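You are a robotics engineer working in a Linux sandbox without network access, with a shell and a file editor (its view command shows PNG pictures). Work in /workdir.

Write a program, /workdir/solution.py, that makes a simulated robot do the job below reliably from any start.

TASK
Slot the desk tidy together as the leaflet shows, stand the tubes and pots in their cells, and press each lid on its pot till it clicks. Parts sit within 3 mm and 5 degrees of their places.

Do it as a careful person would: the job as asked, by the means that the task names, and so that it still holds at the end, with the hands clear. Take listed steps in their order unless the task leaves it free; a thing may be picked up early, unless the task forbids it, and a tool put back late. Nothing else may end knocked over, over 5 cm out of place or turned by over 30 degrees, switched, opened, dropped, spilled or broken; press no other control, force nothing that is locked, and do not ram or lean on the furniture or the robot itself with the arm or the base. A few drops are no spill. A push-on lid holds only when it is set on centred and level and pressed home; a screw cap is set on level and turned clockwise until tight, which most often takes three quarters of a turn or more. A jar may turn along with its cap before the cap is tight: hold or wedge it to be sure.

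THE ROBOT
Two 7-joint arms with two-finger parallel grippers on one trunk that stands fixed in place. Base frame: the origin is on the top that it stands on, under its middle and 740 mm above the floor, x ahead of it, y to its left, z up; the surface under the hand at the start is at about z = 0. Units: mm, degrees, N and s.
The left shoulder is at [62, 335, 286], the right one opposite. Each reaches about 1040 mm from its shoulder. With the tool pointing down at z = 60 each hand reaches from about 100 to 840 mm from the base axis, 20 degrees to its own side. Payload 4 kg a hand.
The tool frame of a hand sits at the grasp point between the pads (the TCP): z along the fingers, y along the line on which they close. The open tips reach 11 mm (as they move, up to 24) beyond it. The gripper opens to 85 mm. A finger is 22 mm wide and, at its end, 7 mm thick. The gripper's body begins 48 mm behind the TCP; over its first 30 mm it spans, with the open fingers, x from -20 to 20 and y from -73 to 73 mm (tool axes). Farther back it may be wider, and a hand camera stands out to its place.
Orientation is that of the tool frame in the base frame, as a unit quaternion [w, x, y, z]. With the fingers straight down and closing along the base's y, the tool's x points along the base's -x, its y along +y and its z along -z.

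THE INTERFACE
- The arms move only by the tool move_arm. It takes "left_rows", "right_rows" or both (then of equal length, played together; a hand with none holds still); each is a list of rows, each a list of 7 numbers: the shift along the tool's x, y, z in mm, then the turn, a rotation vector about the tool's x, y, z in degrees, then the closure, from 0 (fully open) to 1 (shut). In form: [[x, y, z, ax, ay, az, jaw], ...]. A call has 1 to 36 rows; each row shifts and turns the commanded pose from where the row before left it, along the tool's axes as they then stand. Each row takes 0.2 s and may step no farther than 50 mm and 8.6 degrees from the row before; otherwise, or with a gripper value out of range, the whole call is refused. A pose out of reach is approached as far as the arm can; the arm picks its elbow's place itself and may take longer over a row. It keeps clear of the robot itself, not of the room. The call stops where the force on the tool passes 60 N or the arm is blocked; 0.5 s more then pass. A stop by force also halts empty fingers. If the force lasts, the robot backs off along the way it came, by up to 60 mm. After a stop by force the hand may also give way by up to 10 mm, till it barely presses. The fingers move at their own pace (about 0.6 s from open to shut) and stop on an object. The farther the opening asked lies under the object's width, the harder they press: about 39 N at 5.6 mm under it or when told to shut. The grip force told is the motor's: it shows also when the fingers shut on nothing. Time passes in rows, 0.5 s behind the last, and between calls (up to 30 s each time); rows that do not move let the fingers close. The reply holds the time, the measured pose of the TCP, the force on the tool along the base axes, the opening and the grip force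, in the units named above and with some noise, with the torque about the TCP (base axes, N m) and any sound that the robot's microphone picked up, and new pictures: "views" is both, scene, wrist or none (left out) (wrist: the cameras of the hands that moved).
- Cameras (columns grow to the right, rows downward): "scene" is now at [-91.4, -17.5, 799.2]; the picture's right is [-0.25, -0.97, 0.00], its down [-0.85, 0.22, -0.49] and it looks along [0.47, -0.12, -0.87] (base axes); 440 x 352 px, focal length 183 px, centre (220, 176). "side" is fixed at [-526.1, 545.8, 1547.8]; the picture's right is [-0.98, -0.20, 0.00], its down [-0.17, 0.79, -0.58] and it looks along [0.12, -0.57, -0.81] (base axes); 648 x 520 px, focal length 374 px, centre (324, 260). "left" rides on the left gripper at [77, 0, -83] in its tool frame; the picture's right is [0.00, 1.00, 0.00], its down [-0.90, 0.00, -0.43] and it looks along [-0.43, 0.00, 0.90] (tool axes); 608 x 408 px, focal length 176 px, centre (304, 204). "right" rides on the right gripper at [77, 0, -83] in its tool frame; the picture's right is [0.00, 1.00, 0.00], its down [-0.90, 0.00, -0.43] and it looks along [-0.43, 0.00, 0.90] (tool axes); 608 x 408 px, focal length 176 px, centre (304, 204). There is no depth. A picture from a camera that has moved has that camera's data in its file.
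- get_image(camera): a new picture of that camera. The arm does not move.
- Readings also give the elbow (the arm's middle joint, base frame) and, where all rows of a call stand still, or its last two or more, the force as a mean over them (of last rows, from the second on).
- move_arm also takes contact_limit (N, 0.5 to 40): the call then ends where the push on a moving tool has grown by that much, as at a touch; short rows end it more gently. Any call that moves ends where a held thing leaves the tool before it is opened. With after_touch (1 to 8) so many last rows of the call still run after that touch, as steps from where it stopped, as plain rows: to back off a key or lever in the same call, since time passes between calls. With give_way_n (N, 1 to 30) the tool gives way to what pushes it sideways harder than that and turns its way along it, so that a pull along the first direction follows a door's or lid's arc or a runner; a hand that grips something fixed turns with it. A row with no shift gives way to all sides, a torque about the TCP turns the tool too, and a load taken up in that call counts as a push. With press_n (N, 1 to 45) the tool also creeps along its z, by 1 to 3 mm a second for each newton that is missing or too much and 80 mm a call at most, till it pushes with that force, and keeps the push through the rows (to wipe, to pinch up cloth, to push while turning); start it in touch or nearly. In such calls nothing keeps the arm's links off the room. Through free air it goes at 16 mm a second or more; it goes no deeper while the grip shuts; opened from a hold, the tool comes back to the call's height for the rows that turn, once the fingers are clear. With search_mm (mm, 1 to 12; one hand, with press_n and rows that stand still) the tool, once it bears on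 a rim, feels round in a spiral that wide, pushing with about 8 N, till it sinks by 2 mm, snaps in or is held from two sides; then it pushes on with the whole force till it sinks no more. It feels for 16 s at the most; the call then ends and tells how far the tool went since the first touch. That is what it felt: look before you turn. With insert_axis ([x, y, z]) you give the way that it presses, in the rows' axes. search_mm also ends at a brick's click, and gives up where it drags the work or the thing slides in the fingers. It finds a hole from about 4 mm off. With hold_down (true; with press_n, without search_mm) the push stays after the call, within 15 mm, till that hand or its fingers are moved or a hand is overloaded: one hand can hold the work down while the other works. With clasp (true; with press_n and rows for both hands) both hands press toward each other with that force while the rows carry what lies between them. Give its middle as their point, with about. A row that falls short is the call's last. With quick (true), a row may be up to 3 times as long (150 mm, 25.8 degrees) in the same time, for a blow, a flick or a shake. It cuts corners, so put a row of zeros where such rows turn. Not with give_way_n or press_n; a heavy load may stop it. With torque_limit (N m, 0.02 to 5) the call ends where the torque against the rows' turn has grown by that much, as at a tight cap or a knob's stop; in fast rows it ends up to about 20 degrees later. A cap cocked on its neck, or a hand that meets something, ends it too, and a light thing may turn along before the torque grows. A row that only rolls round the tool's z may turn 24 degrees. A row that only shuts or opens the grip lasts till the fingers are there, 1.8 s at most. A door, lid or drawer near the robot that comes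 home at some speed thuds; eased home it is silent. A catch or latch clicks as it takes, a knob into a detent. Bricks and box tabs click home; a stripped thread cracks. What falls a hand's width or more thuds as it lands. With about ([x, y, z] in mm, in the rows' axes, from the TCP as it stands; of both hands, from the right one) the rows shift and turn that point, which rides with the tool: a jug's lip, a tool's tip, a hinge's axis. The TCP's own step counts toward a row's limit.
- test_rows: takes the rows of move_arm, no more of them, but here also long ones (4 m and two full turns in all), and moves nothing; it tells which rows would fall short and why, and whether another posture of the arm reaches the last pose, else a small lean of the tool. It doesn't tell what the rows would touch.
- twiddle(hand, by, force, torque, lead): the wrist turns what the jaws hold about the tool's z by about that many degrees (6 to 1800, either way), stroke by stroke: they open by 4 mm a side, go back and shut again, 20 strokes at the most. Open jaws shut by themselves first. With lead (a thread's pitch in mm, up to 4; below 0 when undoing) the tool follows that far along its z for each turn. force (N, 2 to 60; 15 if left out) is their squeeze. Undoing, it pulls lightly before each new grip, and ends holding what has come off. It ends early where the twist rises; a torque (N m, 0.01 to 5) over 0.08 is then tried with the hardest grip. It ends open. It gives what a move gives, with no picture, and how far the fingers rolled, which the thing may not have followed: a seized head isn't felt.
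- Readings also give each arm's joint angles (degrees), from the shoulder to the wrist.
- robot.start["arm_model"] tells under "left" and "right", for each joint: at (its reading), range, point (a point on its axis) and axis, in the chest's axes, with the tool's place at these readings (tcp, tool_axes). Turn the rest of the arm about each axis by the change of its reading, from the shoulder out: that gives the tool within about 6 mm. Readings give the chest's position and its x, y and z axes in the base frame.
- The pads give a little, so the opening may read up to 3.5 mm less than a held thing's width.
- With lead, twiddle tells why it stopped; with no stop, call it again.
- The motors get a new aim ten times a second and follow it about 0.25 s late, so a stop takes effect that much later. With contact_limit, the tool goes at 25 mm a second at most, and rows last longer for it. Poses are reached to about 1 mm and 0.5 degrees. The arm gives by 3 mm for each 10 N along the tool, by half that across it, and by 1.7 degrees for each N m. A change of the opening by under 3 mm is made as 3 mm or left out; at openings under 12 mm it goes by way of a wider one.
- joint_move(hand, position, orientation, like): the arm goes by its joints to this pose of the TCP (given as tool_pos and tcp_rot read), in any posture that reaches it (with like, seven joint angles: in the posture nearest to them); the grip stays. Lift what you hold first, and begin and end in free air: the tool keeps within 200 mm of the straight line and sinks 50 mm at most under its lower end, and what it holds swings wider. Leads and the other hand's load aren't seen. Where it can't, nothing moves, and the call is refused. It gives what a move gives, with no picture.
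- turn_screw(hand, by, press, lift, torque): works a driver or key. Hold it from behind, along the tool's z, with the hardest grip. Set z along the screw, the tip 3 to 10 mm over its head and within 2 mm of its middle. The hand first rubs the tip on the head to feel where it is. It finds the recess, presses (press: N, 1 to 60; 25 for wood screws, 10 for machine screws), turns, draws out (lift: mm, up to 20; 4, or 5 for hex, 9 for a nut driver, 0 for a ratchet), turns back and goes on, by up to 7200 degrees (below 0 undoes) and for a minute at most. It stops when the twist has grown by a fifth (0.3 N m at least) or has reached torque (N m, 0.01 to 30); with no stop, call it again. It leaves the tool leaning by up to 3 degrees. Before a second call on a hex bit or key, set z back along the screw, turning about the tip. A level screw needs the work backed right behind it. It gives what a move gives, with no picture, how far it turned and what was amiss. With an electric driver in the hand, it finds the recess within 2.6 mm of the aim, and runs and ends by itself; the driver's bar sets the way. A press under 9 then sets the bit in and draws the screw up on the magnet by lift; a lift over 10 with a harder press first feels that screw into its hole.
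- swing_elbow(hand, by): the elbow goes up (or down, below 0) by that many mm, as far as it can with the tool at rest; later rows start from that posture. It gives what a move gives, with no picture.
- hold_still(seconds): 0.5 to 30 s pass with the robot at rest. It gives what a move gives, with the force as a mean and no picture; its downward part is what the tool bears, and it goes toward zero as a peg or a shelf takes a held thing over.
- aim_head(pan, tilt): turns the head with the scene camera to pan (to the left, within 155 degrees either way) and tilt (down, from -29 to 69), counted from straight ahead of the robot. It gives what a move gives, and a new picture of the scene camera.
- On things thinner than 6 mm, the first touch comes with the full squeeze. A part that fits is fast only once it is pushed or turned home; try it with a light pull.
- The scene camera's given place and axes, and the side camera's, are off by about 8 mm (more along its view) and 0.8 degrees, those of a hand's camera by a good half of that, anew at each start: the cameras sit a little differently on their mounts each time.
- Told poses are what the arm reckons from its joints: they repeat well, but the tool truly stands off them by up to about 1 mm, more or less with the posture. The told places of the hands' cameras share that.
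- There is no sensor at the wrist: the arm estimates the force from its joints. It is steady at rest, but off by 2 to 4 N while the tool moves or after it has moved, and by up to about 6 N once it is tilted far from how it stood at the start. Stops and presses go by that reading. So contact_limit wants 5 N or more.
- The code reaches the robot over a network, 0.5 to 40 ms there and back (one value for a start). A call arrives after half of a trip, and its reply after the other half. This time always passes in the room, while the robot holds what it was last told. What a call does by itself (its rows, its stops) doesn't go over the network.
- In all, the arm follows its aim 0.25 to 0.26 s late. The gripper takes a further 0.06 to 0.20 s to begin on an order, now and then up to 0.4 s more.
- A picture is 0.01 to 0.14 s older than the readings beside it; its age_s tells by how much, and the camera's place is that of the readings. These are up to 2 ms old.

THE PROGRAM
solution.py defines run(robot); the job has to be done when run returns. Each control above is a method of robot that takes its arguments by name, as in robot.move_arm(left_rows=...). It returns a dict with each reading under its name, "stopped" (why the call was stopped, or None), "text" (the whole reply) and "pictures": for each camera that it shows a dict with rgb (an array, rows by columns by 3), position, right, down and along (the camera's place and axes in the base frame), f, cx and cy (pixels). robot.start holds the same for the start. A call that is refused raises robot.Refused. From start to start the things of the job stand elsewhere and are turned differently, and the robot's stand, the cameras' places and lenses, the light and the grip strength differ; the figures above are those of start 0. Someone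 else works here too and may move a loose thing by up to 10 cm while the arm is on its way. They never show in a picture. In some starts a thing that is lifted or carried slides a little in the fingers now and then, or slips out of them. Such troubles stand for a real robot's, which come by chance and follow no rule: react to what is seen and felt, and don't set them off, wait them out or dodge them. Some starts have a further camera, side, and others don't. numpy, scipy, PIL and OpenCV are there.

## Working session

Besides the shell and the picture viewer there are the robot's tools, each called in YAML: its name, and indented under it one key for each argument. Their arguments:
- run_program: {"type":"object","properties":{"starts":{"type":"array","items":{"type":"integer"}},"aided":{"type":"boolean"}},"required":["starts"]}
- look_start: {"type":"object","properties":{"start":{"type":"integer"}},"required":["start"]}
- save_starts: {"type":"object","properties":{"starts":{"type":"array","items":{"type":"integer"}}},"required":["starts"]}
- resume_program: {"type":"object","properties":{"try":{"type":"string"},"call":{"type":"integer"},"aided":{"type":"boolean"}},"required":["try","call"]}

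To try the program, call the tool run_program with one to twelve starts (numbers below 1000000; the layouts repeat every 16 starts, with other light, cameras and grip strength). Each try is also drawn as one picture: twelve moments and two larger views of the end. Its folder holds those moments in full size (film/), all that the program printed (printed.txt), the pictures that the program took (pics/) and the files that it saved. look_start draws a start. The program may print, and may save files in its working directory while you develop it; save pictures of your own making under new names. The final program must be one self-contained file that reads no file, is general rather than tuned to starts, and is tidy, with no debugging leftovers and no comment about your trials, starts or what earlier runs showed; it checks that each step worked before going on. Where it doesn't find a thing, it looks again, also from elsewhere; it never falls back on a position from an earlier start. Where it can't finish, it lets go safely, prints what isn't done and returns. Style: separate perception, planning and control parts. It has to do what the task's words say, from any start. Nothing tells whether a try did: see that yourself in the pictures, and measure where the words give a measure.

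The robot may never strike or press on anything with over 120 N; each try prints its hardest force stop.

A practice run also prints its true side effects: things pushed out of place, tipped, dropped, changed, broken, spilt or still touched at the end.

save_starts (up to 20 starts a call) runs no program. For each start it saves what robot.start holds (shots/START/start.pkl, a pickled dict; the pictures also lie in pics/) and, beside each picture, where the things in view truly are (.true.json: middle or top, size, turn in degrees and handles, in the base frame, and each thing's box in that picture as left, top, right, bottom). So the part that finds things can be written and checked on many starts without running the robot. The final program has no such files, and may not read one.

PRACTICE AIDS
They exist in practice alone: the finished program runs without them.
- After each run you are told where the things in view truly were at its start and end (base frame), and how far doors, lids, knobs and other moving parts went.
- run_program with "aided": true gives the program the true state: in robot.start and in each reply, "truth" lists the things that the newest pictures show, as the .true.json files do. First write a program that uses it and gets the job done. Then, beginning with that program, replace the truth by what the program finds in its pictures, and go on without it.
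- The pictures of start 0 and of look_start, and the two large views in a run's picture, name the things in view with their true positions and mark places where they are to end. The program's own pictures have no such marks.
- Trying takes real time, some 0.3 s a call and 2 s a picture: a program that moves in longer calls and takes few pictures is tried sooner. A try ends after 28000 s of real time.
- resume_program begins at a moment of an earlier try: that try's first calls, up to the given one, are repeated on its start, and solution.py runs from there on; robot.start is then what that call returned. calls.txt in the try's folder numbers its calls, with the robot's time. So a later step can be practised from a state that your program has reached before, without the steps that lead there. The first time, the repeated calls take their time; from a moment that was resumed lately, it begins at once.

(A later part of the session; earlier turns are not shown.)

```bash
cd /workdir/dev; cat src/10_kit.py src/20_view.py
```

```text
# ======================================================================================
# The kit, as the leaflet shows it
# ======================================================================================

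PITCH = 56.0
BOARD = 4.0
NOTCH = 4.6
FLUTE = 7.6
BASE_HALF = (100.0, 75.5)
BASE_TOP = 15.0
FRONT_STRIPE = 72.0
GROOVE_FLOOR = 7.0
GROOVE_HALF = (3.3, 68.5)
GROOVES = (-1.5 * PITCH, -0.5 * PITCH, 0.5 * PITCH, 1.5 * PITCH)
RACK_PITCH = 34.0
RACK_TOP = 14.0
RACK_FLOOR = 6.0
LEAFLET_FOOT, LEAFLET_SLOPE, LEAFLET_SPANS = 75.0, 1.3, ((-220, 220), (385, 820))
WALL = 255.0
CUP_RADIUS = 22.0
CUP_BORE = 18.5
LID_DISC = 11.0
KNOB_RADIUS = 7.1
PLUG = 6.0
COLOURS = {"purple": (280.0, 48.0, 0.12), "teal": (180.0, 22.0, 0.39), "blue": (216.0, 17.0, 0.33),
           "yellow": (52.0, 15.0, 0.33), "orange": (25.0, 11.0, 0.33), "red": (3.0, 12.0, 0.33)}


@dataclass(eq=False)
class Part:
    """A part's frame lies in the middle of its underside; `home` is that frame in the base's.

    Each kind gives the `corners` of its hull, points `filling` its coloured body and the `outline` of its top."""
    name: str
    home: Pose
    height: float

    @property
    def middle(self):
        return self.height / 2 * UP

    def turned_over(self, pose):
        """The pose in which the part takes up the same room with its top and its foot swapped."""
        return pose @ Pose(2.0 * self.filling().mean(0) * UP, turn([0.0, 180.0, 0.0]))


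def upper_face(pose):
    """Toward which end of its x a lying or leaning panel has its upper face: 1 or -1."""
    return math.copysign(1.0, pose.rot[2, 0])


@dataclass(eq=False)
class Panel(Part):
    """Its x is across the board, its y along it and uphill; `height` is that of its middle.

    The corrugation that shows in its top edge runs along x = `zigzag`.  A notch is given by its y
    and the heights between which it runs; `shade` is how much browner than wood its faces are."""
    half_length: float
    slope: float
    zigzag: float
    notches: list
    shade: tuple
    width = BOARD

    def top(self, y):
        return self.height + self.slope * y

    def corners(self):
        return np.array([[x, y, z] for x in (-BOARD / 2, BOARD / 2) for y in (-self.half_length, self.half_length)
                         for z in (0.0, self.top(y))])

    def border(self, grown=0.0):
        """The corners of its middle plane, in order round it."""
        ends = self.half_length + grown
        return np.array([[0.0, -ends, -grown], [0.0, -ends, self.top(-ends) + grown],
                         [0.0, ends, self.top(ends) + grown], [0.0, ends, -grown]])

    def filling(self):
        front_low, front_high, back_high, back_low = self.border(-4.0)
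        return np.linspace(np.linspace(front_low, front_high, 3), np.linspace(back_low, back_high, 3), 7).reshape(-1, 3)

    def outline(self):
        return np.array([[x, y, self.top(y)] for x in (-BOARD / 2, BOARD / 2)
                         for y in np.linspace(-self.half_length, self.half_length, round(self.half_length / 2.5))])

    def stood_up(self, pose):
        """The pose turned about the panel's foot till it no longer leans."""
        return pose.nudged([0, 0, 0, 0, math.degrees(math.atan2(pose.rot[2, 0], pose.rot[2, 2])), 0])

    def laid_flat(self, pose, z):
        """The pose turned the shortest way till the panel lies flat, with its middle at the height z."""
        axes = shortest_turn(pose.rot[:, 0], upper_face(pose) * UP) @ pose.rot
        return Pose([*pose.apply(self.middle)[:2], z], axes) @ level(*-self.middle)


@dataclass(eq=False)
class Cup(Part):
    """A tube, which is open at both ends, or a pot.

    Its colour is a hue, how far the light may shift that, and the least saturation."""
    colour: tuple
    width = 2 * CUP_RADIUS

    def corners(self):
        return cylinder(CUP_RADIUS, 0.0, self.height, 12)

    def filling(self):
        return np.concatenate([circle(CUP_RADIUS - 3.0, z, 6) for z in np.linspace(4.0, self.height - 4.0, 4)])

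    def outline(self):
        return circle(CUP_RADIUS, self.height, 32)


@dataclass(eq=False)
class Lid(Part):
    colour: tuple
    pot: Cup
    width = 2 * KNOB_RADIUS

    def corners(self):
        return np.r_[cylinder(CUP_RADIUS, PLUG, LID_DISC, 12), circle(KNOB_RADIUS, self.height, 6)]

    def filling(self):
        return np.concatenate([circle(radius, (PLUG + LID_DISC) / 2, 10) for radius in (15.0, CUP_RADIUS - 1.5)])

    def outline(self):
        return np.r_[circle(CUP_RADIUS, LID_DISC), circle(KNOB_RADIUS, self.height, 8)]


SLOPING = [Panel(f"sloping panel {number}", level(u, 0.0, GROOVE_FLOOR), 56.0, 68.0, 0.25, -0.7,
                 [(-PITCH, 25.0, 38.0), (0.0, 32.0, 52.0), (PITCH, 39.0, 66.0)], (0.07, 0.8))
           for number, u in enumerate(GROOVES, 1)]
SLOTTED = [Panel(f"{name} slotted panel", level(0.0, row * PITCH, BASE_TOP, 90.0), height, 96.0, 0.0, 0.6,
                 [(u, 0.0, height / 2) for u in GROOVES], (-0.75, -0.15))
           for name, row, height in (("tall", 1, 62.0), ("medium", 0, 48.0), ("low", -1, 34.0))]
TUBES = [Cup(f"{name} tube", level(column * PITCH, PITCH / 2, BASE_TOP), height, COLOURS[name])
         for name, column, height in (("purple", 1, 88.0), ("teal", 0, 100.0), ("blue", -1, 112.0))]
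POTS = [Cup(f"{name} pot", level(column * PITCH, -PITCH / 2, BASE_TOP), 62.0, COLOURS[name])
        for name, column in (("red", -1), ("orange", 0), ("yellow", 1))]
LIDS = [Lid(f"{pot.name} lid", pot.home.shifted((pot.height - PLUG) * UP), 26.0, pot.colour, pot) for pot in POTS]
STEPS = [SLOPING, *([panel] for panel in SLOTTED), TUBES, POTS, LIDS]
PARTS = [part for step in STEPS for part in step]


@dataclass(eq=False)
class Rack:
    """A tray with a row of panels along its x."""
    name: str
    half: tuple
    panels: list

    def seat(self, panel):
        return level(RACK_PITCH * (self.panels.index(panel) - (len(self.panels) - 1) / 2), 0.0, RACK_FLOOR)


RACKS = [Rack("rack of sloping panels", (63.3, 76.6), SLOPING),
         Rack("rack of slotted panels", (46.0, 104.6), SLOTTED[::-1])]


@dataclass
class Scene:
    """What is known of the table: loose parts have a pose on it, fitted ones a pose in the base's frame.

    `bumps` are points where the fingers have lately been stopped or have found no hold."""
    base: Pose = None
    racks: dict = field(default_factory=dict)
    loose: dict = field(default_factory=dict)
    fitted: dict = field(default_factory=dict)
    bumps: list = field(default_factory=list)

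    def poses(self, but=()):
        poses = {**self.loose, **{part: self.base @ pose for part, pose in self.fitted.items()}}
        return {part: pose for part, pose in poses.items() if part not in but}

    def seat(self, panel):
        """Where a panel stands in its rack."""
        return next(pose @ rack.seat(panel) for rack, pose in self.racks.items() if panel in rack.panels)

    def leaflets(self):
        """The corners of the wedges that the leaflets take up, leaning back behind the slotted panels."""
        section = ((-12.0, 0.0), (200.0, 0.0), (190.0, 200.0 * LEAFLET_SLOPE))
        return [self.racks[RACKS[1]].apply([[LEAFLET_FOOT + back, y, z] for y in span for back, z in section])
                for span in LEAFLET_SPANS]

    def trays(self, top=BASE_TOP):
        """The corners of the base and of the racks."""
        racks = [pose.apply(block(rack.half, top)) for rack, pose in self.racks.items()]
        return [self.base.apply(block(BASE_HALF, top)), *racks]

    def solids(self, but=()):
        return [Solid(pose.apply(part.corners())) for part, pose in self.poses(but).items()]


# ======================================================================================
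# Perception: pictures and the fitting of edges
# ======================================================================================

class View:
    """A picture of a hand's camera, with the pose of the tool at which it was taken."""

    def __init__(self, picture, tool, opening, mount):
        self.rgb = np.asarray(picture["rgb"], np.float32)
        self.shade = np.log(self.rgb.mean(2) + 15.0)
        self.focal = float(picture["f"])
        self.centre = np.array([picture["cx"] - 0.5, picture["cy"] - 0.5])
        self.tool, self.opening = tool, opening
        self.remount(mount)

    def remount(self, mount):
        self.mount = mount
        self.camera = self.tool @ mount
        self.free = self._free_pixels()

    def _free_pixels(self):
        """The pixels that the hand itself does not cover."""
        covered = np.zeros(self.rgb.shape[:2], np.uint8)
        for box in gripper_boxes(self.opening):
            corners = np.array(list(itertools.product(*box.T)))
            corners[:, 2] = np.maximum(corners[:, 2], -90.0)
            pixels = self.project(corners, self.mount)
            cv2.fillConvexPoly(covered, cv2.convexHull(np.round(pixels).astype(np.int32)), 1)
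        covered = cv2.dilate(covered, np.ones((7, 7), np.uint8))
        covered[:3], covered[-3:], covered[:, :3], covered[:, -3:] = 1, 1, 1, 1
        return 1 - covered

    def project(self, points, camera=None):
        local = (camera or self.camera).local(points)
        return self.centre + self.focal * local[..., :2] / np.maximum(local[..., 2:], 1.0)

    def grain(self, points):
        """How long a stretch of a level face one pixel covers at each point."""
        way = points - self.camera.pos
        depth = np.maximum(way @ self.camera.rot[:, 2], 1.0)
        return np.sqrt(depth ** 3 / np.maximum(-way[..., 2], 1.0)) / self.focal

    def pick(self, image, pixels, method=cv2.INTER_LINEAR):
        """The image's values at any array of pixel positions."""
        pixels = np.clip(pixels, -50, 5000).astype(np.float32)
        flat = pixels.reshape(len(pixels), -1, 2)
        values = cv2.remap(image, flat[..., 0], flat[..., 1], method)
        return values.reshape(pixels.shape[:-1] + image.shape[2:])

    def sees(self, points, blockers=(), margin=1.5):
        seen = self.pick(self.free, self.project(points), cv2.INTER_NEAREST) > 0
        for blocker in blockers:
            seen &= ~blocker.hides(self.camera.pos, points, margin)
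        return seen

    def colours(self, points, blockers=()):
        """The colours of those of the points that are in sight."""
        if not len(points):
            return np.zeros((0, 3), np.float32)
        return self.pick(self.rgb, self.project(points))[self.sees(points, blockers)]


@dataclass
class Edges:
    """Points on a thing's edges, in its own frame.

    Across each edge, going the way of `across`, the colour mix `mix` (weights of the logarithms
    of red, green and blue) falls; with ANY_CHANGE the colour just changes."""
    points: np.ndarray
    along: np.ndarray
    across: np.ndarray
    mix: np.ndarray
    label: np.ndarray

    def __add__(self, other):
        return Edges(*(np.concatenate(pair) for pair in zip(vars(self).values(), vars(other).values())))

    def __radd__(self, nothing):
        return self

    def __getitem__(self, chosen):
        return Edges(*(values[chosen] for values in vars(self).values()))

    def __len__(self):
        return len(self.points)

    def shifted(self, by):
        return replace(self, points=self.points + by)


BRIGHTNESS = (0.3, 0.5, 0.2)
REDNESS = (1.0, -1.0, 0.0)
WOODINESS = (1.0, -0.5, 0.0)
GREEN = (0.0, 1.0, 0.0)
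BLUE = (0.0, 0.0, 1.0)
ANY_CHANGE = (0.0, 0.0, 0.0)
FLUTES, KNOB, NOTCHES = -1, -2, -3


def line_edge(start, end, across, mix=BRIGHTNESS, label=0, spacing=5.0):
    start, end = np.array(start, float), np.array(end, float)
    count = max(1, round(np.linalg.norm(end - start) / spacing))
    share = (np.arange(count)[:, None] + 0.5) / count
    return Edges(start + share * (end - start), np.tile(unit(end - start), (count, 1)),
                 np.tile(np.array(across, float), (count, 1)), np.tile(mix, (count, 1)), np.full(count, label))


def circle_edge(radius, z, outward, mix=BRIGHTNESS, label=0, count=48):
    radial = circle(1.0, 0.0, count)
    return Edges(radius * radial + z * UP, np.cross(UP, radial), outward * radial,
                 np.tile(mix, (count, 1)), np.full(count, label))


def silhouette(view, pose, bodies, mix, label=0, spacing=4.0):
    """The outline that a thing made of convex bodies, each given by its corners, shows in the view."""
    eye, solids, outline = pose.local(view.camera.pos), [Solid(corners) for corners in bodies], []
    for corners, solid in zip(bodies, solids):
        ring = corners[cv2.convexHull(view.project(pose.apply(corners)).astype(np.float32), returnPoints=False).ravel()]
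        normals = unit(np.cross(np.roll(ring, -1, 0) - ring, ring - eye))
        edges = sum(line_edge(start, end, normal * np.sign(normal @ (start - corners.mean(0))), mix, label, spacing)
                    for start, end, normal in zip(ring, np.roll(ring, -1, 0), normals))
        for other in solids:
            if other is not solid:
                edges = edges[~other.hides(eye, 4 * edges.points - 3 * eye, 1.0)]
        outline.append(edges)
    return sum(outline)


@dataclass
class Match:
    """Where a picture shows the edge points that it could show."""
    view: View
    edges: Edges
    pixels: np.ndarray
    normals: np.ndarray
    expected: int

    def misfit(self, pose, camera=None):
        """How far each point lies outside its edge in the picture, in pixels."""
        shown = self.view.project(pose.apply(self.edges.points), camera)
        return ((shown - self.pixels) * self.normals).sum(-1)


def match_edges(view, edges, pose, reach, blockers=(), contrast=0.06):
    """Looks, up to `reach` pixels to either side of each edge point, for the steepest fall."""
    edges = edges[view.sees(pose.apply(edges.points), blockers)]
    if not len(edges):
        return Match(view, edges, np.zeros((0, 2)), np.zeros((0, 2)), 0)
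    world = pose.apply(edges.points)
    pixels = view.project(world)
    along = unit(view.project(world + 0.1 * edges.along @ pose.rot.T) - pixels)
    normals = np.stack([-along[:, 1], along[:, 0]], -1)
    normals *= np.sign(((view.project(world + 0.1 * edges.across @ pose.rot.T) - pixels) * normals).sum(-1))[:, None]
    offsets = np.arange(-reach - 1.0, reach + 1.01, 0.25)
    grid = (pixels[:, None, None] + offsets[None, :, None, None] * normals[:, None, None]
            + np.arange(-1.5, 1.6)[None, None, :, None] * along[:, None, None])
    colours = view.pick(view.rgb, grid, cv2.INTER_CUBIC).mean(2)
    steps = (colours[:, :-6] - colours[:, 6:]) / (colours.mean(1, keepdims=True) + 12.0)
    fall = np.where(edges.mix.any(1)[:, None], (steps * edges.mix[:, None]).sum(-1), np.sqrt((steps ** 2).mean(-1)))
    offsets = offsets[3:-3]
    peak = (fall[:, 1:-1] >= fall[:, :-2]) & (fall[:, 1:-1] >= fall[:, 2:])
    nearness = 1.0 - 0.4 * (offsets[1:-1] / reach) ** 2
    best = (fall[:, 1:-1] * peak * nearness).argmax(1) + 1
    index = np.arange(len(best))
    before, at, after = fall[index, best - 1], fall[index, best], fall[index, best + 1]
    found = offsets[best] + 0.125 * np.clip((before - after) / np.minimum(before - 2 * at + after, -1e-9), -2, 2)
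    good = peak[index, best - 1] & (at > contrast)
    return Match(view, edges[good], (pixels + found[:, None] * normals)[good], normals[good], len(edges))


def match_flutes(view, panel, placed, pose, reach, blockers=()):
    """Looks to either side of a panel's top edge for the zigzag of its corrugation.

    `placed` is the panel's pose in the frame of the thing that is fitted."""
    period = FLUTE / math.hypot(1.0, panel.slope)
    middles = np.arange(period - panel.half_length, panel.half_length - period, period)
    edges = Edges(placed.apply(np.c_[np.full_like(middles, panel.zigzag), middles, panel.top(middles)]),
                  *(np.tile(row, (len(middles), 1)) for row in (placed.rot[:, 1], placed.rot[:, 0], BRIGHTNESS)),
                  np.full(len(middles), FLUTES))
    world, along = pose.apply(edges.points), pose.rot @ placed.rot @ [0.0, 1.0, panel.slope]
    lengthwise = view.project(world + period * along) - view.project(world)
    facing = unit(view.camera.pos - world) @ (pose.rot @ placed.rot[:, 2])
    seen = view.sees(world, blockers, -0.5) & (np.linalg.norm(lengthwise, axis=1) > 3.2) & (facing > 0.3)
    edges, world, lengthwise = edges[seen], world[seen], lengthwise[seen]
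    if not len(edges):
        return Match(view, edges, np.zeros((0, 2)), np.zeros((0, 2)), 0)
    across = pose.rot @ placed.rot[:, 0]
    offsets, steps = 0.25 * np.arange(-4 * reach - 5, 4 * reach + 6), np.arange(-9.5, 10.0) / 8
    grid = world[:, None, None] + offsets[:, None, None] * across + period * steps[:, None] * along
    window = np.hanning(len(steps) + 2)[1:-1]
    window /= window.sum()
    shades = view.pick(view.shade, view.project(grid), cv2.INTER_CUBIC)
    waves = (shades - (shades @ window)[..., None]) @ (window * np.exp(2j * np.pi * steps))
    left, right = waves[:, :-10], waves[:, 10:]
    strength = np.abs(left - right) - np.abs(left + right)
    best = strength.argmax(1)
    good = (strength.max(1) > 0.015) & (best > 0) & (best < strength.shape[1] - 1)
    pixels = view.project(world + offsets[best + 5, None] * across)
    return Match(view, edges[good], pixels[good], unit(lengthwise[good, ::-1] * [-1, 1]), len(edges))


@dataclass
class Fit:
    pose: Pose
    matches: list

    def share(self, *labels, within=0.9):
        """The share of the edge points in view that lie on an edge of the picture."""
        return self.count(*labels, within=within) / max(1, sum(match.expected for match in self.matches))

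    def count(self, *labels, within=0.9):
        return sum(int(((np.abs(match.misfit(self.pose)) < within)
                        & (np.isin(match.edges.label, labels) | (not labels))).sum()) for match in self.matches)


FLAT = (60.0, 60.0, 0.0, 0.0, 0.0, 30.0)


def fit_edges(views, edges, guess, slack=FLAT, reaches=(5, 3, 2), blockers=(), contrast=0.06, panels=()):
    """Moves a thing from the guess till its edges, and the tops of its panels, lie on those of the pictures.

    `slack` tells how far it is expected to be off, along and about each of its own axes."""
    slack = np.array(slack, float)
    loose = slack > 0
    change, matches = np.zeros(loose.sum()), []

    def moved(values):
        six = np.zeros(6)
        six[loose] = values
        return guess.nudged(six)

    def misfits(values):
        pose = moved(values)
        return np.concatenate([match.misfit(pose) for match in matches] + [0.5 * values / slack[loose]])

    for reach in reaches:
        pose = moved(change)
        matches = [match_edges(view, edges(view, pose) if callable(edges) else edges, pose, reach, blockers, contrast)
                   for view in views if edges is not None]
        matches += [match_flutes(view, panel, placed, pose, reach + 0.5, blockers)
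                    for view in views for panel, placed in panels]
        change = least_squares(misfits, change, loss="cauchy", f_scale=reach / 4, max_nfev=25, xtol=1e-4).x
    return Fit(moved(change), matches)
```

```bash
cd /workdir/dev; cat src/00_head.py | sed -n 1,155p; cat > a.py <<'EOF'
from dv import *
import sys
V=views((25,int(sys.argv[1])))
for i,v in enumerate(V):
    if v.tag.startswith('track<inspect') and i>75:
        print(i,v.tag,[ (t['name'],t['centre'],t['yaw']) for t in v.truth if t['name']=='grooved base'], v.tool.pos)
print(V[-1].truth[:3])
EOF
python3 a.py 83
```

```text
"""Assembles the desk tidy: panels into the base, tubes and pots into their cells, lids on the pots.

Units are mm, degrees and N.  A hand's heading is the compass direction in which its camera looks
when the fingers point down.  The base's own axes are u (across the grooves) and v (along them,
away from the red edge).
"""
import contextlib
import itertools
import math
from dataclasses import dataclass, field, replace
from functools import lru_cache, partial
from operator import attrgetter, itemgetter

import cv2
import numpy as np
from scipy.ndimage import gaussian_filter1d
from scipy.optimize import least_squares
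from scipy.spatial import ConvexHull, KDTree
from scipy.spatial.transform import Rotation

# ======================================================================================
# Geometry
# ======================================================================================

DOWN = np.diag([-1.0, 1.0, -1.0])
UP = np.array([0.0, 0.0, 1.0])

first = itemgetter(0)
by_cost = attrgetter("cost")
by_sureness = attrgetter("sureness")


def wrap(angle):
    return (angle + 180.0) % 360.0 - 180.0


def turn(vector):
    return Rotation.from_rotvec(vector, degrees=True).as_matrix()


def turn_vector(matrix):
    return Rotation.from_matrix(matrix).as_rotvec(degrees=True)


def shortest_turn(start, end):
    return Rotation.align_vectors([end], [start])[0].as_matrix()


def about_z(angle):
    c, s = math.cos(math.radians(angle)), math.sin(math.radians(angle))
    return np.array([[c, -s, 0.0], [s, c, 0.0], [0.0, 0.0, 1.0]])


def bearing(vector):
    return math.degrees(math.atan2(vector[1], vector[0]))


def unit(vectors):
    return vectors / np.maximum(np.linalg.norm(vectors, axis=-1, keepdims=True), 1e-9)


@dataclass
class Pose:
    """A rigid frame: its origin and its axes (columns)."""
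    pos: np.ndarray
    rot: np.ndarray

    def __post_init__(self):
        self.pos = np.array(self.pos, float)

    def __matmul__(self, other):
        return Pose(self.apply(other.pos), self.rot @ other.rot)

    def apply(self, points):
        return np.asarray(points, float) @ self.rot.T + self.pos

    def local(self, points):
        return (np.asarray(points, float) - self.pos) @ self.rot

    def inverse(self):
        return Pose(-self.pos @ self.rot, self.rot.T)

    def shifted(self, by):
        return Pose(self.pos + by, self.rot)

    def at_height(self, z):
        return Pose([self.pos[0], self.pos[1], z], self.rot)

    def nudged(self, six):
        """The frame after a shift and a turn in its own axes."""
        return self @ Pose(six[:3], turn(six[3:]))

    @property
    def yaw(self):
        return bearing(self.rot[:, 0])

    @property
    def tilt(self):
        return math.degrees(math.acos(np.clip(self.rot[2, 2], -1.0, 1.0)))

    @property
    def heading(self):
        return bearing(self.rot[:, 1]) - 90.0


def level(x, y, z, yaw=0.0):
    return Pose([x, y, z], about_z(yaw))


def spun(pose, angle):
    return pose @ level(0.0, 0.0, 0.0, angle)


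def pointing_down(pos, heading, lean=0.0):
    """A tool pose with the fingers down, leaning toward the heading by so many degrees."""
    return Pose(pos, about_z(heading) @ turn([0.0, -lean, 0.0]) @ DOWN)


class Solid:
    """The convex hull of some points."""

    def __init__(self, points):
        planes = np.unique(ConvexHull(points).equations.round(4), axis=0)
        self.normals, self.offsets = planes[:, :3], planes[:, 3]

    def entry(self, eye, points, margin=0.0):
        """At what share of the way to each point a ray from the eye meets the solid, grown by the margin."""
        outside = self.normals @ eye + self.offsets - margin
        closing = (eye - points) @ self.normals.T
        crossing = outside / np.where(np.abs(closing) < 1e-9, 1e-9, closing)
        enter = np.where(closing > -1e-9, crossing, 0.0).max(-1)
        return np.where(enter < np.where(closing > -1e-9, np.inf, crossing).min(-1), enter, np.inf)

    def hides(self, eye, points, margin=0.0):
        return self.entry(eye, points, margin) < 1.0


def circle(radius, z, count=24):
    angle = np.arange(count) * 2 * np.pi / count
    return np.stack([radius * np.cos(angle), radius * np.sin(angle), np.full(count, float(z))], -1)


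def cylinder(radius, low, high, count=32):
    return np.r_[circle(radius, low, count), circle(radius, high, count)]


def block(half, top):
    return np.array(list(itertools.product((-half[0], half[0]), (-half[1], half[1]), (0.0, top))))


def apart(one, other):
    """How far two poses are apart as seen from above."""
    return float(np.linalg.norm(one.pos[:2] - other.pos[:2]))


77 track<inspect<install<fit [('grooved base', [228.0, -54.0, 8.0], 180.0)] [302.2  22.2 166.6]
83 track<inspect<centre<install [('grooved base', [228.0, -54.0, 8.0], 180.0)] [ 189.1 -155.5  172.6]
89 track<inspect<centre<install [('grooved base', [228.0, -54.0, 8.0], 180.0)] [ 279.6 -137.2  184.7]
95 track<inspect<centre<install [('grooved base', [228.0, -54.0, 8.0], 180.0)] [ 344.2 -127.   196.4]
101 track<inspect<centre<install [('grooved base', [228.0, -54.0, 8.0], 180.0)] [282.1  50.6 166.9]
107 track<inspect<centre<install [('grooved base', [228.0, -54.0, 8.0], 180.0)] [177.6  34.4 165.7]
113 track<inspect<centre<install [('grooved base', [228.0, -54.0, 8.0], 180.0)] [157.   50.7 166.4]
114 track<inspect<centre<install [('grooved base', [228.0, -54.0, 8.0], 180.0)] [157.1  49.9 167.1]
119 track<inspect<centre<install [('grooved base', [228.0, -54.0, 8.0], 180.0)] [243.2  40.9 166.6]
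124 track<inspect<centre<install [('grooved base', [228.0, -54.0, 8.0], 179.0)] [187.6  40.9 166.8]
129 track<inspect<centre<install [('grooved base', [228.0, -54.0, 8.0], 180.0)] [143.9  47.4 166.9]
130 track<inspect<review<do [('grooved base', [228.0, -54.0, 8.0], 180.0)] [164.5  -5.4 172.9]
131 track<inspect<review<do [('grooved base', [228.0, -54.0, 8.0], 180.0)] [201.   -9.1 184.9]
132 track<inspect<review<do [('grooved base', [228.0, -54.0, 8.0], 180.0)] [257.1  -9.4 196.7]
133 track<inspect<review<do [('grooved base', [228.0, -54.0, 8.0], 180.0)] [256.4  46.6 167.2]
134 track<inspect<review<do [('grooved base', [228.0, -54.0, 8.0], 180.0)] [220.6  51.3 166.7]
135 track<inspect<review<do [('grooved base', [228.0, -54.0, 8.0], 180.0)] [165.   50.4 166.8]
[{'name': 'grooved base', 'centre': [228.0, -54.0, 8.0], 'size': [200.0, 151.0, 15.0], 'yaw': 180.0, 'tilt': 0, 'foot_top_z': [0.0, 15.0]}, {'name': 'sloping panel', 'centre': [311.0, -55.0, 44.0], 'size': [4.0, 136.0, 73.0], 'yaw': 180.0, 'tilt': 1, 'foot_top_z': [7.0, 80.0]}, {'name': 'sloping panel', 'centre': [255.0, -55.0, 44.0], 'size': [4.0, 136.0, 73.0], 'yaw': 180.0, 'tilt': 1, 'foot_top_z': [7.0, 80.0]}]
```

```bash
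cd /workdir/dev; cat > a.py <<'EOF'
from dv import *
import sys,re
from dataclasses import replace
run=(int(sys.argv[1]),int(sys.argv[2]))
V=views(run)
NAME={p:p.name.replace(' tube',' pen tube').replace(' pot',' little pot' if p in POTS else ' pot') for p in PARTS}
P={p.name:p for p in PARTS}
out=[]
order=[]
for line in open(rundir(run)+'/log.txt'):
    m=re.match(r'\d+ v(\d+)\s+inspect (.*?) s\d',line)
    if not m: continue
    v=V[int(m[1])]; p=P[m[2]]
    if p not in order: order.append(p)
    if isinstance(p,Panel): continue
    T={t['name']:t for t in v.truth}
    if 'grooved base' not in T: continue
    b=T['grooved base']; B=level(*b['centre'][:2],0,b['yaw'])
    t=T.get(NAME[p]) or T.get(NAME[p.pot] if isinstance(p,Lid) else '')
    if not t: continue
    true=(B.local(t['centre'])-p.home.pos)[:2]
    sc=Scene(B,fitted={q:q.home for q in order})
    for q in order:
        if not isinstance(q,Panel) and NAME[q] in T: sc.fitted[q]=level(*B.local(T[NAME[q]]['centre'])[:2],q.home.pos[2])
    cup=fit_round([v],p,B@p.home,sc.solids(but=[p]),(6,3,2))
    A=fit_tidy([v],sc,B,(),(3,2,2),grid_only=True)
    bl=replace(sc,base=B.shifted(-2*UP)).solids()
    E=tidy_edges(sc); E=E[E.label!=RIM_EDGE]
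    Bf=fit_edges([v],E,A.pose,(3,3,0,0,0,2),(3,2,2),sc.solids())
    E2=BASE_EDGES[BASE_EDGES.label!=GROOVE_EDGE]
    Cf=fit_edges([v],E2,A.pose,(3,3,0,0,0,2),(3,2,2),sc.solids())
    est=lambda f:(f.pose.local(cup.pose.pos)-p.home.pos)[:2]
    out.append(dict(run=run,n=int(m[1]),part=p.name,true=true,A=est(A),B=est(Bf),C=est(Cf),side=v.side))
    print(m[1],v.side[0],p.name.ljust(15),true,'grid',est(A)-true,'base',est(Bf)-true,Bf.count(SIDE_EDGE),Bf.count(BACK_EDGE),Bf.count(RED_EDGE),f'{Bf.share():.2f}','C',est(Cf)-true,f'{Cf.share():.2f}','cupabs',B.rot[:2,:2].T@(cup.pose.pos[:2]-t['centre'][:2]),round(wrap(v.tool.heading-B.yaw)))
pickle.dump(out,open(f'/tmp/acc_{run[0]}_{run[1]}.pkl','wb'))
EOF
for s in 76 83 78; do echo == $s; python3 a.py 25 $s; done
```

```text
== 76
82 r purple tube     [1. 2.] grid [-1.21  1.36] base [0.31 0.11] 16 41 37 0.85 C [0.44 0.15] 0.85 cupabs [-0.22 -0.4 ] -90
83 r purple tube     [ 1. -1.] grid [-1.73  0.92] base [-0.03 -0.36] 16 41 44 0.91 C [ 0.04 -0.33] 0.92 cupabs [-0.58 -0.73] -90
101 r teal tube       [ 2. -2.] grid [-0.98  1.42] base [-0.99  0.06] 0 49 48 0.98 C [-0.98  0.16] 0.98 cupabs [-0.7  -0.73] -134
107 r blue tube       [ 2. -2.] grid [-1.51  2.1 ] base [-0.01  1.1 ] 20 23 49 0.90 C [-0.13  0.98] 0.98 cupabs [-0.89 -0.12] -160
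113 l red pot         [ 2. -2.] grid [-1.57  1.86] base [0.02 1.34] 21 0 100 1.00 C [-0.05  1.34] 1.00 cupabs [-0.34  0.4 ] 105
119 l orange pot      [ 2. -3.] grid [-1.49  2.03] base [-1.42  1.65] 0 0 100 1.00 C [-1.42  1.65] 1.00 cupabs [-0.38  0.95] 146
== 83
83 r purple tube     [3. 0.] grid [-2.54  0.  ] base [-2.59 -0.08] 0 28 50 0.67 C [ 0.18 -0.06] 0.71 cupabs [ 0.35 -0.09] 105
89 r teal tube       [3. 0.] grid [-2.38  0.14] base [-2.43 -0.01] 0 35 44 0.82 C [-2.44  0.02] 0.83 cupabs [0.14 0.31] 135
95 r blue tube       [ 2. -0.] grid [-2.38  0.04] base [-0.75 -0.36] 14 35 33 0.81 C [-1.02 -0.37] 0.82 cupabs [0.   0.42] 145
101 l red pot         [ 2. -0.] grid [-1.81  0.06] base [0.08 0.02] 18 0 91 0.98 C [0.11 0.03] 0.97 cupabs [-0.18  0.08] -90
107 l orange pot      [2. 0.] grid [-1.39 -0.02] base [-1.38  0.01] 0 0 98 1.00 C [-1.38  0.01] 1.00 cupabs [-0.05 -0.46] -51
113 l yellow pot      [ 3. -1.] grid [-2.32 -0.18] base [-2.26 -0.13] 0 0 90 0.80 C [-2.26 -0.13] 0.80 cupabs [-0.97 -0.58] -80
114 l yellow pot      [1. 0.] grid [-1.89 -0.36] base [-1.83 -0.3 ] 0 0 92 0.81 C [-1.83 -0.3 ] 0.81 cupabs [-0.47 -0.73] -80
119 l red pot lid     [ 2. -0.] grid [-1.48 -0.09] base [ 0.38 -0.05] 19 0 92 1.00 C [ 0.33 -0.05] 1.00 cupabs [0.02 0.17] -60
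124 l orange pot lid  [2.49 0.04] grid [-1.9   0.13] base [-1.88  0.16] 0 0 96 1.00 C [-1.88  0.16] 1.00 cupabs [-0.18  0.  ] -59
129 l yellow pot lid  [0. 0.] grid [-0.88  0.01] base [-0.85 -0.03] 0 0 92 0.81 C [-1.68 -0.03] 0.81 cupabs [ 0.23 -0.44] -71
130 l purple tube     [3. 0.] grid [-2.    0.31] base [-2.12  0.06] 0 28 12 0.52 C [-2.13  0.13] 0.53 cupabs [-0.59 -0.06] -86
131 l teal tube       [3. 1.] grid [-2.1  -0.64] base [-2.2  -1.24] 0 37 18 0.75 C [-2.22 -1.17] 0.75 cupabs [-0.77 -0.63] -71
132 l blue tube       [2. 1.] grid [-2.27 -0.84] base [-0.74 -1.63] 20 34 33 0.85 C [-0.82 -1.59] 0.86 cupabs [-0.94 -0.89] -71
133 l red pot lid     [2. 1.] grid [-1.19 -1.08] base [ 0.36 -1.02] 19 0 92 1.00 C [ 0.33 -1.02] 0.99 cupabs [ 0.05 -1.  ] -71
134 l orange pot lid  [2. 1.] grid [-1.32 -0.88] base [-1.25 -0.89] 0 0 97 1.00 C [-1.25 -0.89] 1.00 cupabs [-0.13 -0.98] -85
135 l yellow pot lid  [0. 0.] grid [-0.88 -0.04] base [-0.84 -0.01] 0 0 93 0.82 C [-0.84 -0.01] 0.82 cupabs [ 0.23 -0.25] -85
== 78
80 r purple tube     [ 1.98 -1.01] grid [-2.07  0.34] base [ 0.3  -0.06] 15 43 46 0.90 C [ 0.3  -0.05] 0.84 cupabs [-1.07  0.23] -90
86 r teal tube       [ 2.98 -0.09] grid [-1.84  0.37] base [-1.88 -0.18] 0 48 50 0.97 C [-1.86 -0.08] 0.96 cupabs [-1.27 -0.28] -149
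92 r blue tube       [ 1.94 -0.1 ] grid [-0.74  0.68] base [ 0.77 -0.03] 21 34 50 1.00 C [ 0.73 -0.02] 1.00 cupabs [-0.39 -0.69] -160
93 r blue tube       [ 0.94 -0.06] grid [-1.2   0.87] base [0.38 0.25] 21 34 51 1.00 C [0.35 0.27] 1.00 cupabs [-0.95 -0.47] -160
99 r red pot         [ 1.95 -1.13] grid [-1.56  0.57] base [0.56 0.58] 21 0 99 1.00 C [0.52 0.58] 1.00 cupabs [-0.29 -0.11] 46
105 l orange pot      [ 2.02 -0.09] grid [-1.19 -0.12] base [-1.04  0.23] 0 0 98 1.00 C [-1.04  0.23] 1.00 cupabs [0.69 0.29] 130
111 r yellow pot      [ 2.06 -0.04] grid [-1.41  0.02] base [-0.07  0.53] 18 0 101 1.00 C [0.06 0.53] 0.97 cupabs [-0.45  0.13] -40
116 r red pot lid     [ 1.95 -1.13] grid [-1.65  0.25] base [0.21 0.26] 19 0 101 1.00 C [0.17 0.27] 1.00 cupabs [-0.67 -0.79] -60
121 r orange pot lid  [ 2.99 -1.12] grid [-1.76  0.22] base [-1.72  0.46] 0 0 105 1.00 C [-1.72  0.46] 1.00 cupabs [-1.44 -0.3 ] -70
122 r orange pot lid  [ 1.02 -0.05] grid [-1.02 -0.46] base [-0.99 -0.24] 0 0 105 1.00 C [-0.99 -0.24] 1.00 cupabs [-0.6  -0.88] -70
127 l yellow pot lid  [ 2.06 -0.04] grid [-1.6   0.03] base [-0.45  0.23] 18 0 95 0.99 C [-0.38  0.23] 0.99 cupabs [-0.48  0.66] 175
128 l purple tube     [ 1.98 -1.01] grid [-1.36  0.44] base [-0.28 -0.12] 19 46 22 0.99 C [-0.22 -0.07] 1.00 cupabs [-0.5   0.79] -170
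129 l teal tube       [ 2.98 -0.09] grid [-1.45  0.44] base [-1.57 -0.3 ] 0 53 14 0.92 C [-1.59 -0.25] 0.95 cupabs [-0.7   0.45] -170
130 l blue tube       [ 0.94 -0.06] grid [-1.2   0.81] base [-0.06 -0.11] 20 36 34 0.99 C [-0.11 -0.05] 1.00 cupabs [-0.46  0.31] -155
131 l red pot lid     [ 1.95 -1.13] grid [-1.45  0.52] base [0.09 0.55] 21 0 94 1.00 C [0.06 0.54] 1.00 cupabs [-0.15  0.13] -155
132 l orange pot lid  [ 1.02 -0.05] grid [-1.06 -0.32] base [-0.95 -0.07] 0 0 100 1.00 C [-0.95 -0.07] 1.00 cupabs [ 0.12 -0.32] -155
133 l yellow pot lid  [ 2.06 -0.04] grid [-1.68  0.01] base [-0.51  0.46] 19 0 95 1.00 C [-0.42  0.47] 0.98 cupabs [-0.62  0.61] -155
```

```bash
cd /workdir/dev; cat > b.py <<'EOF'
from dv import *
V=views((25,83)); ims=[]
for i in (83,113,130,95):
    v=V[i]; b=[t for t in v.truth if t['name']=='grooved base'][0]; B=level(*b['centre'][:2],0,b['yaw'])
    ims.append(flat(v,B.shifted(15*UP),(-125,125),(-95,95),res=3,grid=0))
save(np.vstack([np.hstack(ims[:2]),np.hstack(ims[2:])]))
EOF
cat vt.py | head -20; python3 b.py
```

```text
import numpy as np,cv2,json,pickle
def load(f):
    p=json.load(open(f[:-4]+'.json')); p={k:(np.array(v) if isinstance(v,list) else v) for k,v in p.items()}
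    p['rgb']=cv2.imread(f)[...,::-1].copy(); return p
def proj(p,P):
    d=np.asarray(P,float)-p['position']; z=d@p['along']
    return np.stack([p['cx']+p['f']*(d@p['right'])/z,p['cy']+p['f']*(d@p['down'])/z],-1)
def rect(p,o,u,v,ur,vr,res=5,grid=10,gain=1,off=0.5):
    a=np.arange(ur[0],ur[1],1/res);b=np.arange(vr[1],vr[0],-1/res)
    P=np.array(o,float)+a[None,:,None]*np.array(u,float)+b[:,None,None]*np.array(v,float)
    q=(proj(p,P)-off).astype(np.float32)
    im=cv2.remap(p['rgb'],q[...,0],q[...,1],cv2.INTER_CUBIC)
    if gain!=1: im=(255*(im/255.)**(1/gain)).astype(np.uint8)
    if grid:
        for g in range(int(np.ceil(ur[0]/grid))*grid,int(ur[1]),grid):
            c=int((g-ur[0])*res); cv2.line(im,(c,0),(c,8),(0,255,255),1); cv2.putText(im,str(g),(c-10,20),0,0.35,(0,255,255),1)
            for h in range(int(np.ceil(vr[0]/grid))*grid,int(vr[1]),grid):
                r=int((vr[1]-h)*res); cv2.circle(im,(c,r),1,(0,255,255),-1)
        for h in range(int(np.ceil(vr[0]/grid))*grid,int(vr[1]),grid):
            r=int((vr[1]-h)*res); cv2.putText(im,str(h),(2,r+4),0,0.35,(0,255,255),1)Traceback (most recent call last):
  File "/workdir/dev/b.py", line 6, in <module>
    save(np.vstack([np.hstack(ims[:2]),np.hstack(ims[2:])]))
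    ~~~~^^^^^^^^^^^^^^^^^^^^^^^^^^^^^^^^^^^^^^^^^^^^^^^^^^^^
TypeError: save() missing 1 required positional argument: 'ims'
```

```bash
cd /workdir/dev; grep -n -A8 'def save' vt.py; sed -i 's/^save(.*/save("m",[np.vstack([np.hstack(ims[:2]),np.hstack(ims[2:])])])/' b.py; python3 b.py; ls -la /workdir/pics/m*
```

```text
22:def save(f,ims,cols=1):
23-    if not isinstance(ims,list): ims=[ims]
24-    ims=[i if i.ndim==3 else np.dstack([i]*3) for i in ims]
25-    H=max(i.shape[0] for i in ims);W=max(i.shape[1] for i in ims)
26-    ims=[np.pad(i,((0,H-i.shape[0]),(0,W-i.shape[1]),(0,0))) for i in ims]
27-    while len(ims)%cols: ims.append(np.zeros_like(ims[0]))
28-    cv2.imwrite(f,np.vstack([np.hstack(ims[i:i+cols]) for i in range(0,len(ims),cols)])[...,::-1])
-rw-r--r-- 1 agent agent 1804235 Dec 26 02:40 /workdir/pics/m.png
-rw-r--r-- 1 agent agent  663240 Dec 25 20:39 /workdir/pics/m2.pngTraceback (most recent call last):
  File "/workdir/dev/b.py", line 6, in <module>
    save("m",[np.vstack([np.hstack(ims[:2]),np.hstack(ims[2:])])])
    ~~~~^^^^^^^^^^^^^^^^^^^^^^^^^^^^^^^^^^^^^^^^^^^^^^^^^^^^^^^^^^
  File "/workdir/dev/vt.py", line 28, in save
    cv2.imwrite(f,np.vstack([np.hstack(ims[i:i+cols]) for i in range(0,len(ims),cols)])[...,::-1])
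    ~~~~~~~~~~~^^^^^^^^^^^^^^^^^^^^^^^^^^^^^^^^^^^^^^^^^^^^^^^^^^^^^^^^^^^^^^^^^^^^^^^^^^^^^^^^^^^
cv2.error: OpenCV(4.12.0) /io/opencv/modules/imgcodecs/src/loadsave.cpp:1051: error: (-2:Unspecified error) could not find a writer for the specified extension in function 'imwrite_'
```

```bash
cd /workdir/dev; sed -i 's#^save("m"#save("/workdir/pics/m.png"#' b.py; python3 b.py
```

```text
(no output)
```

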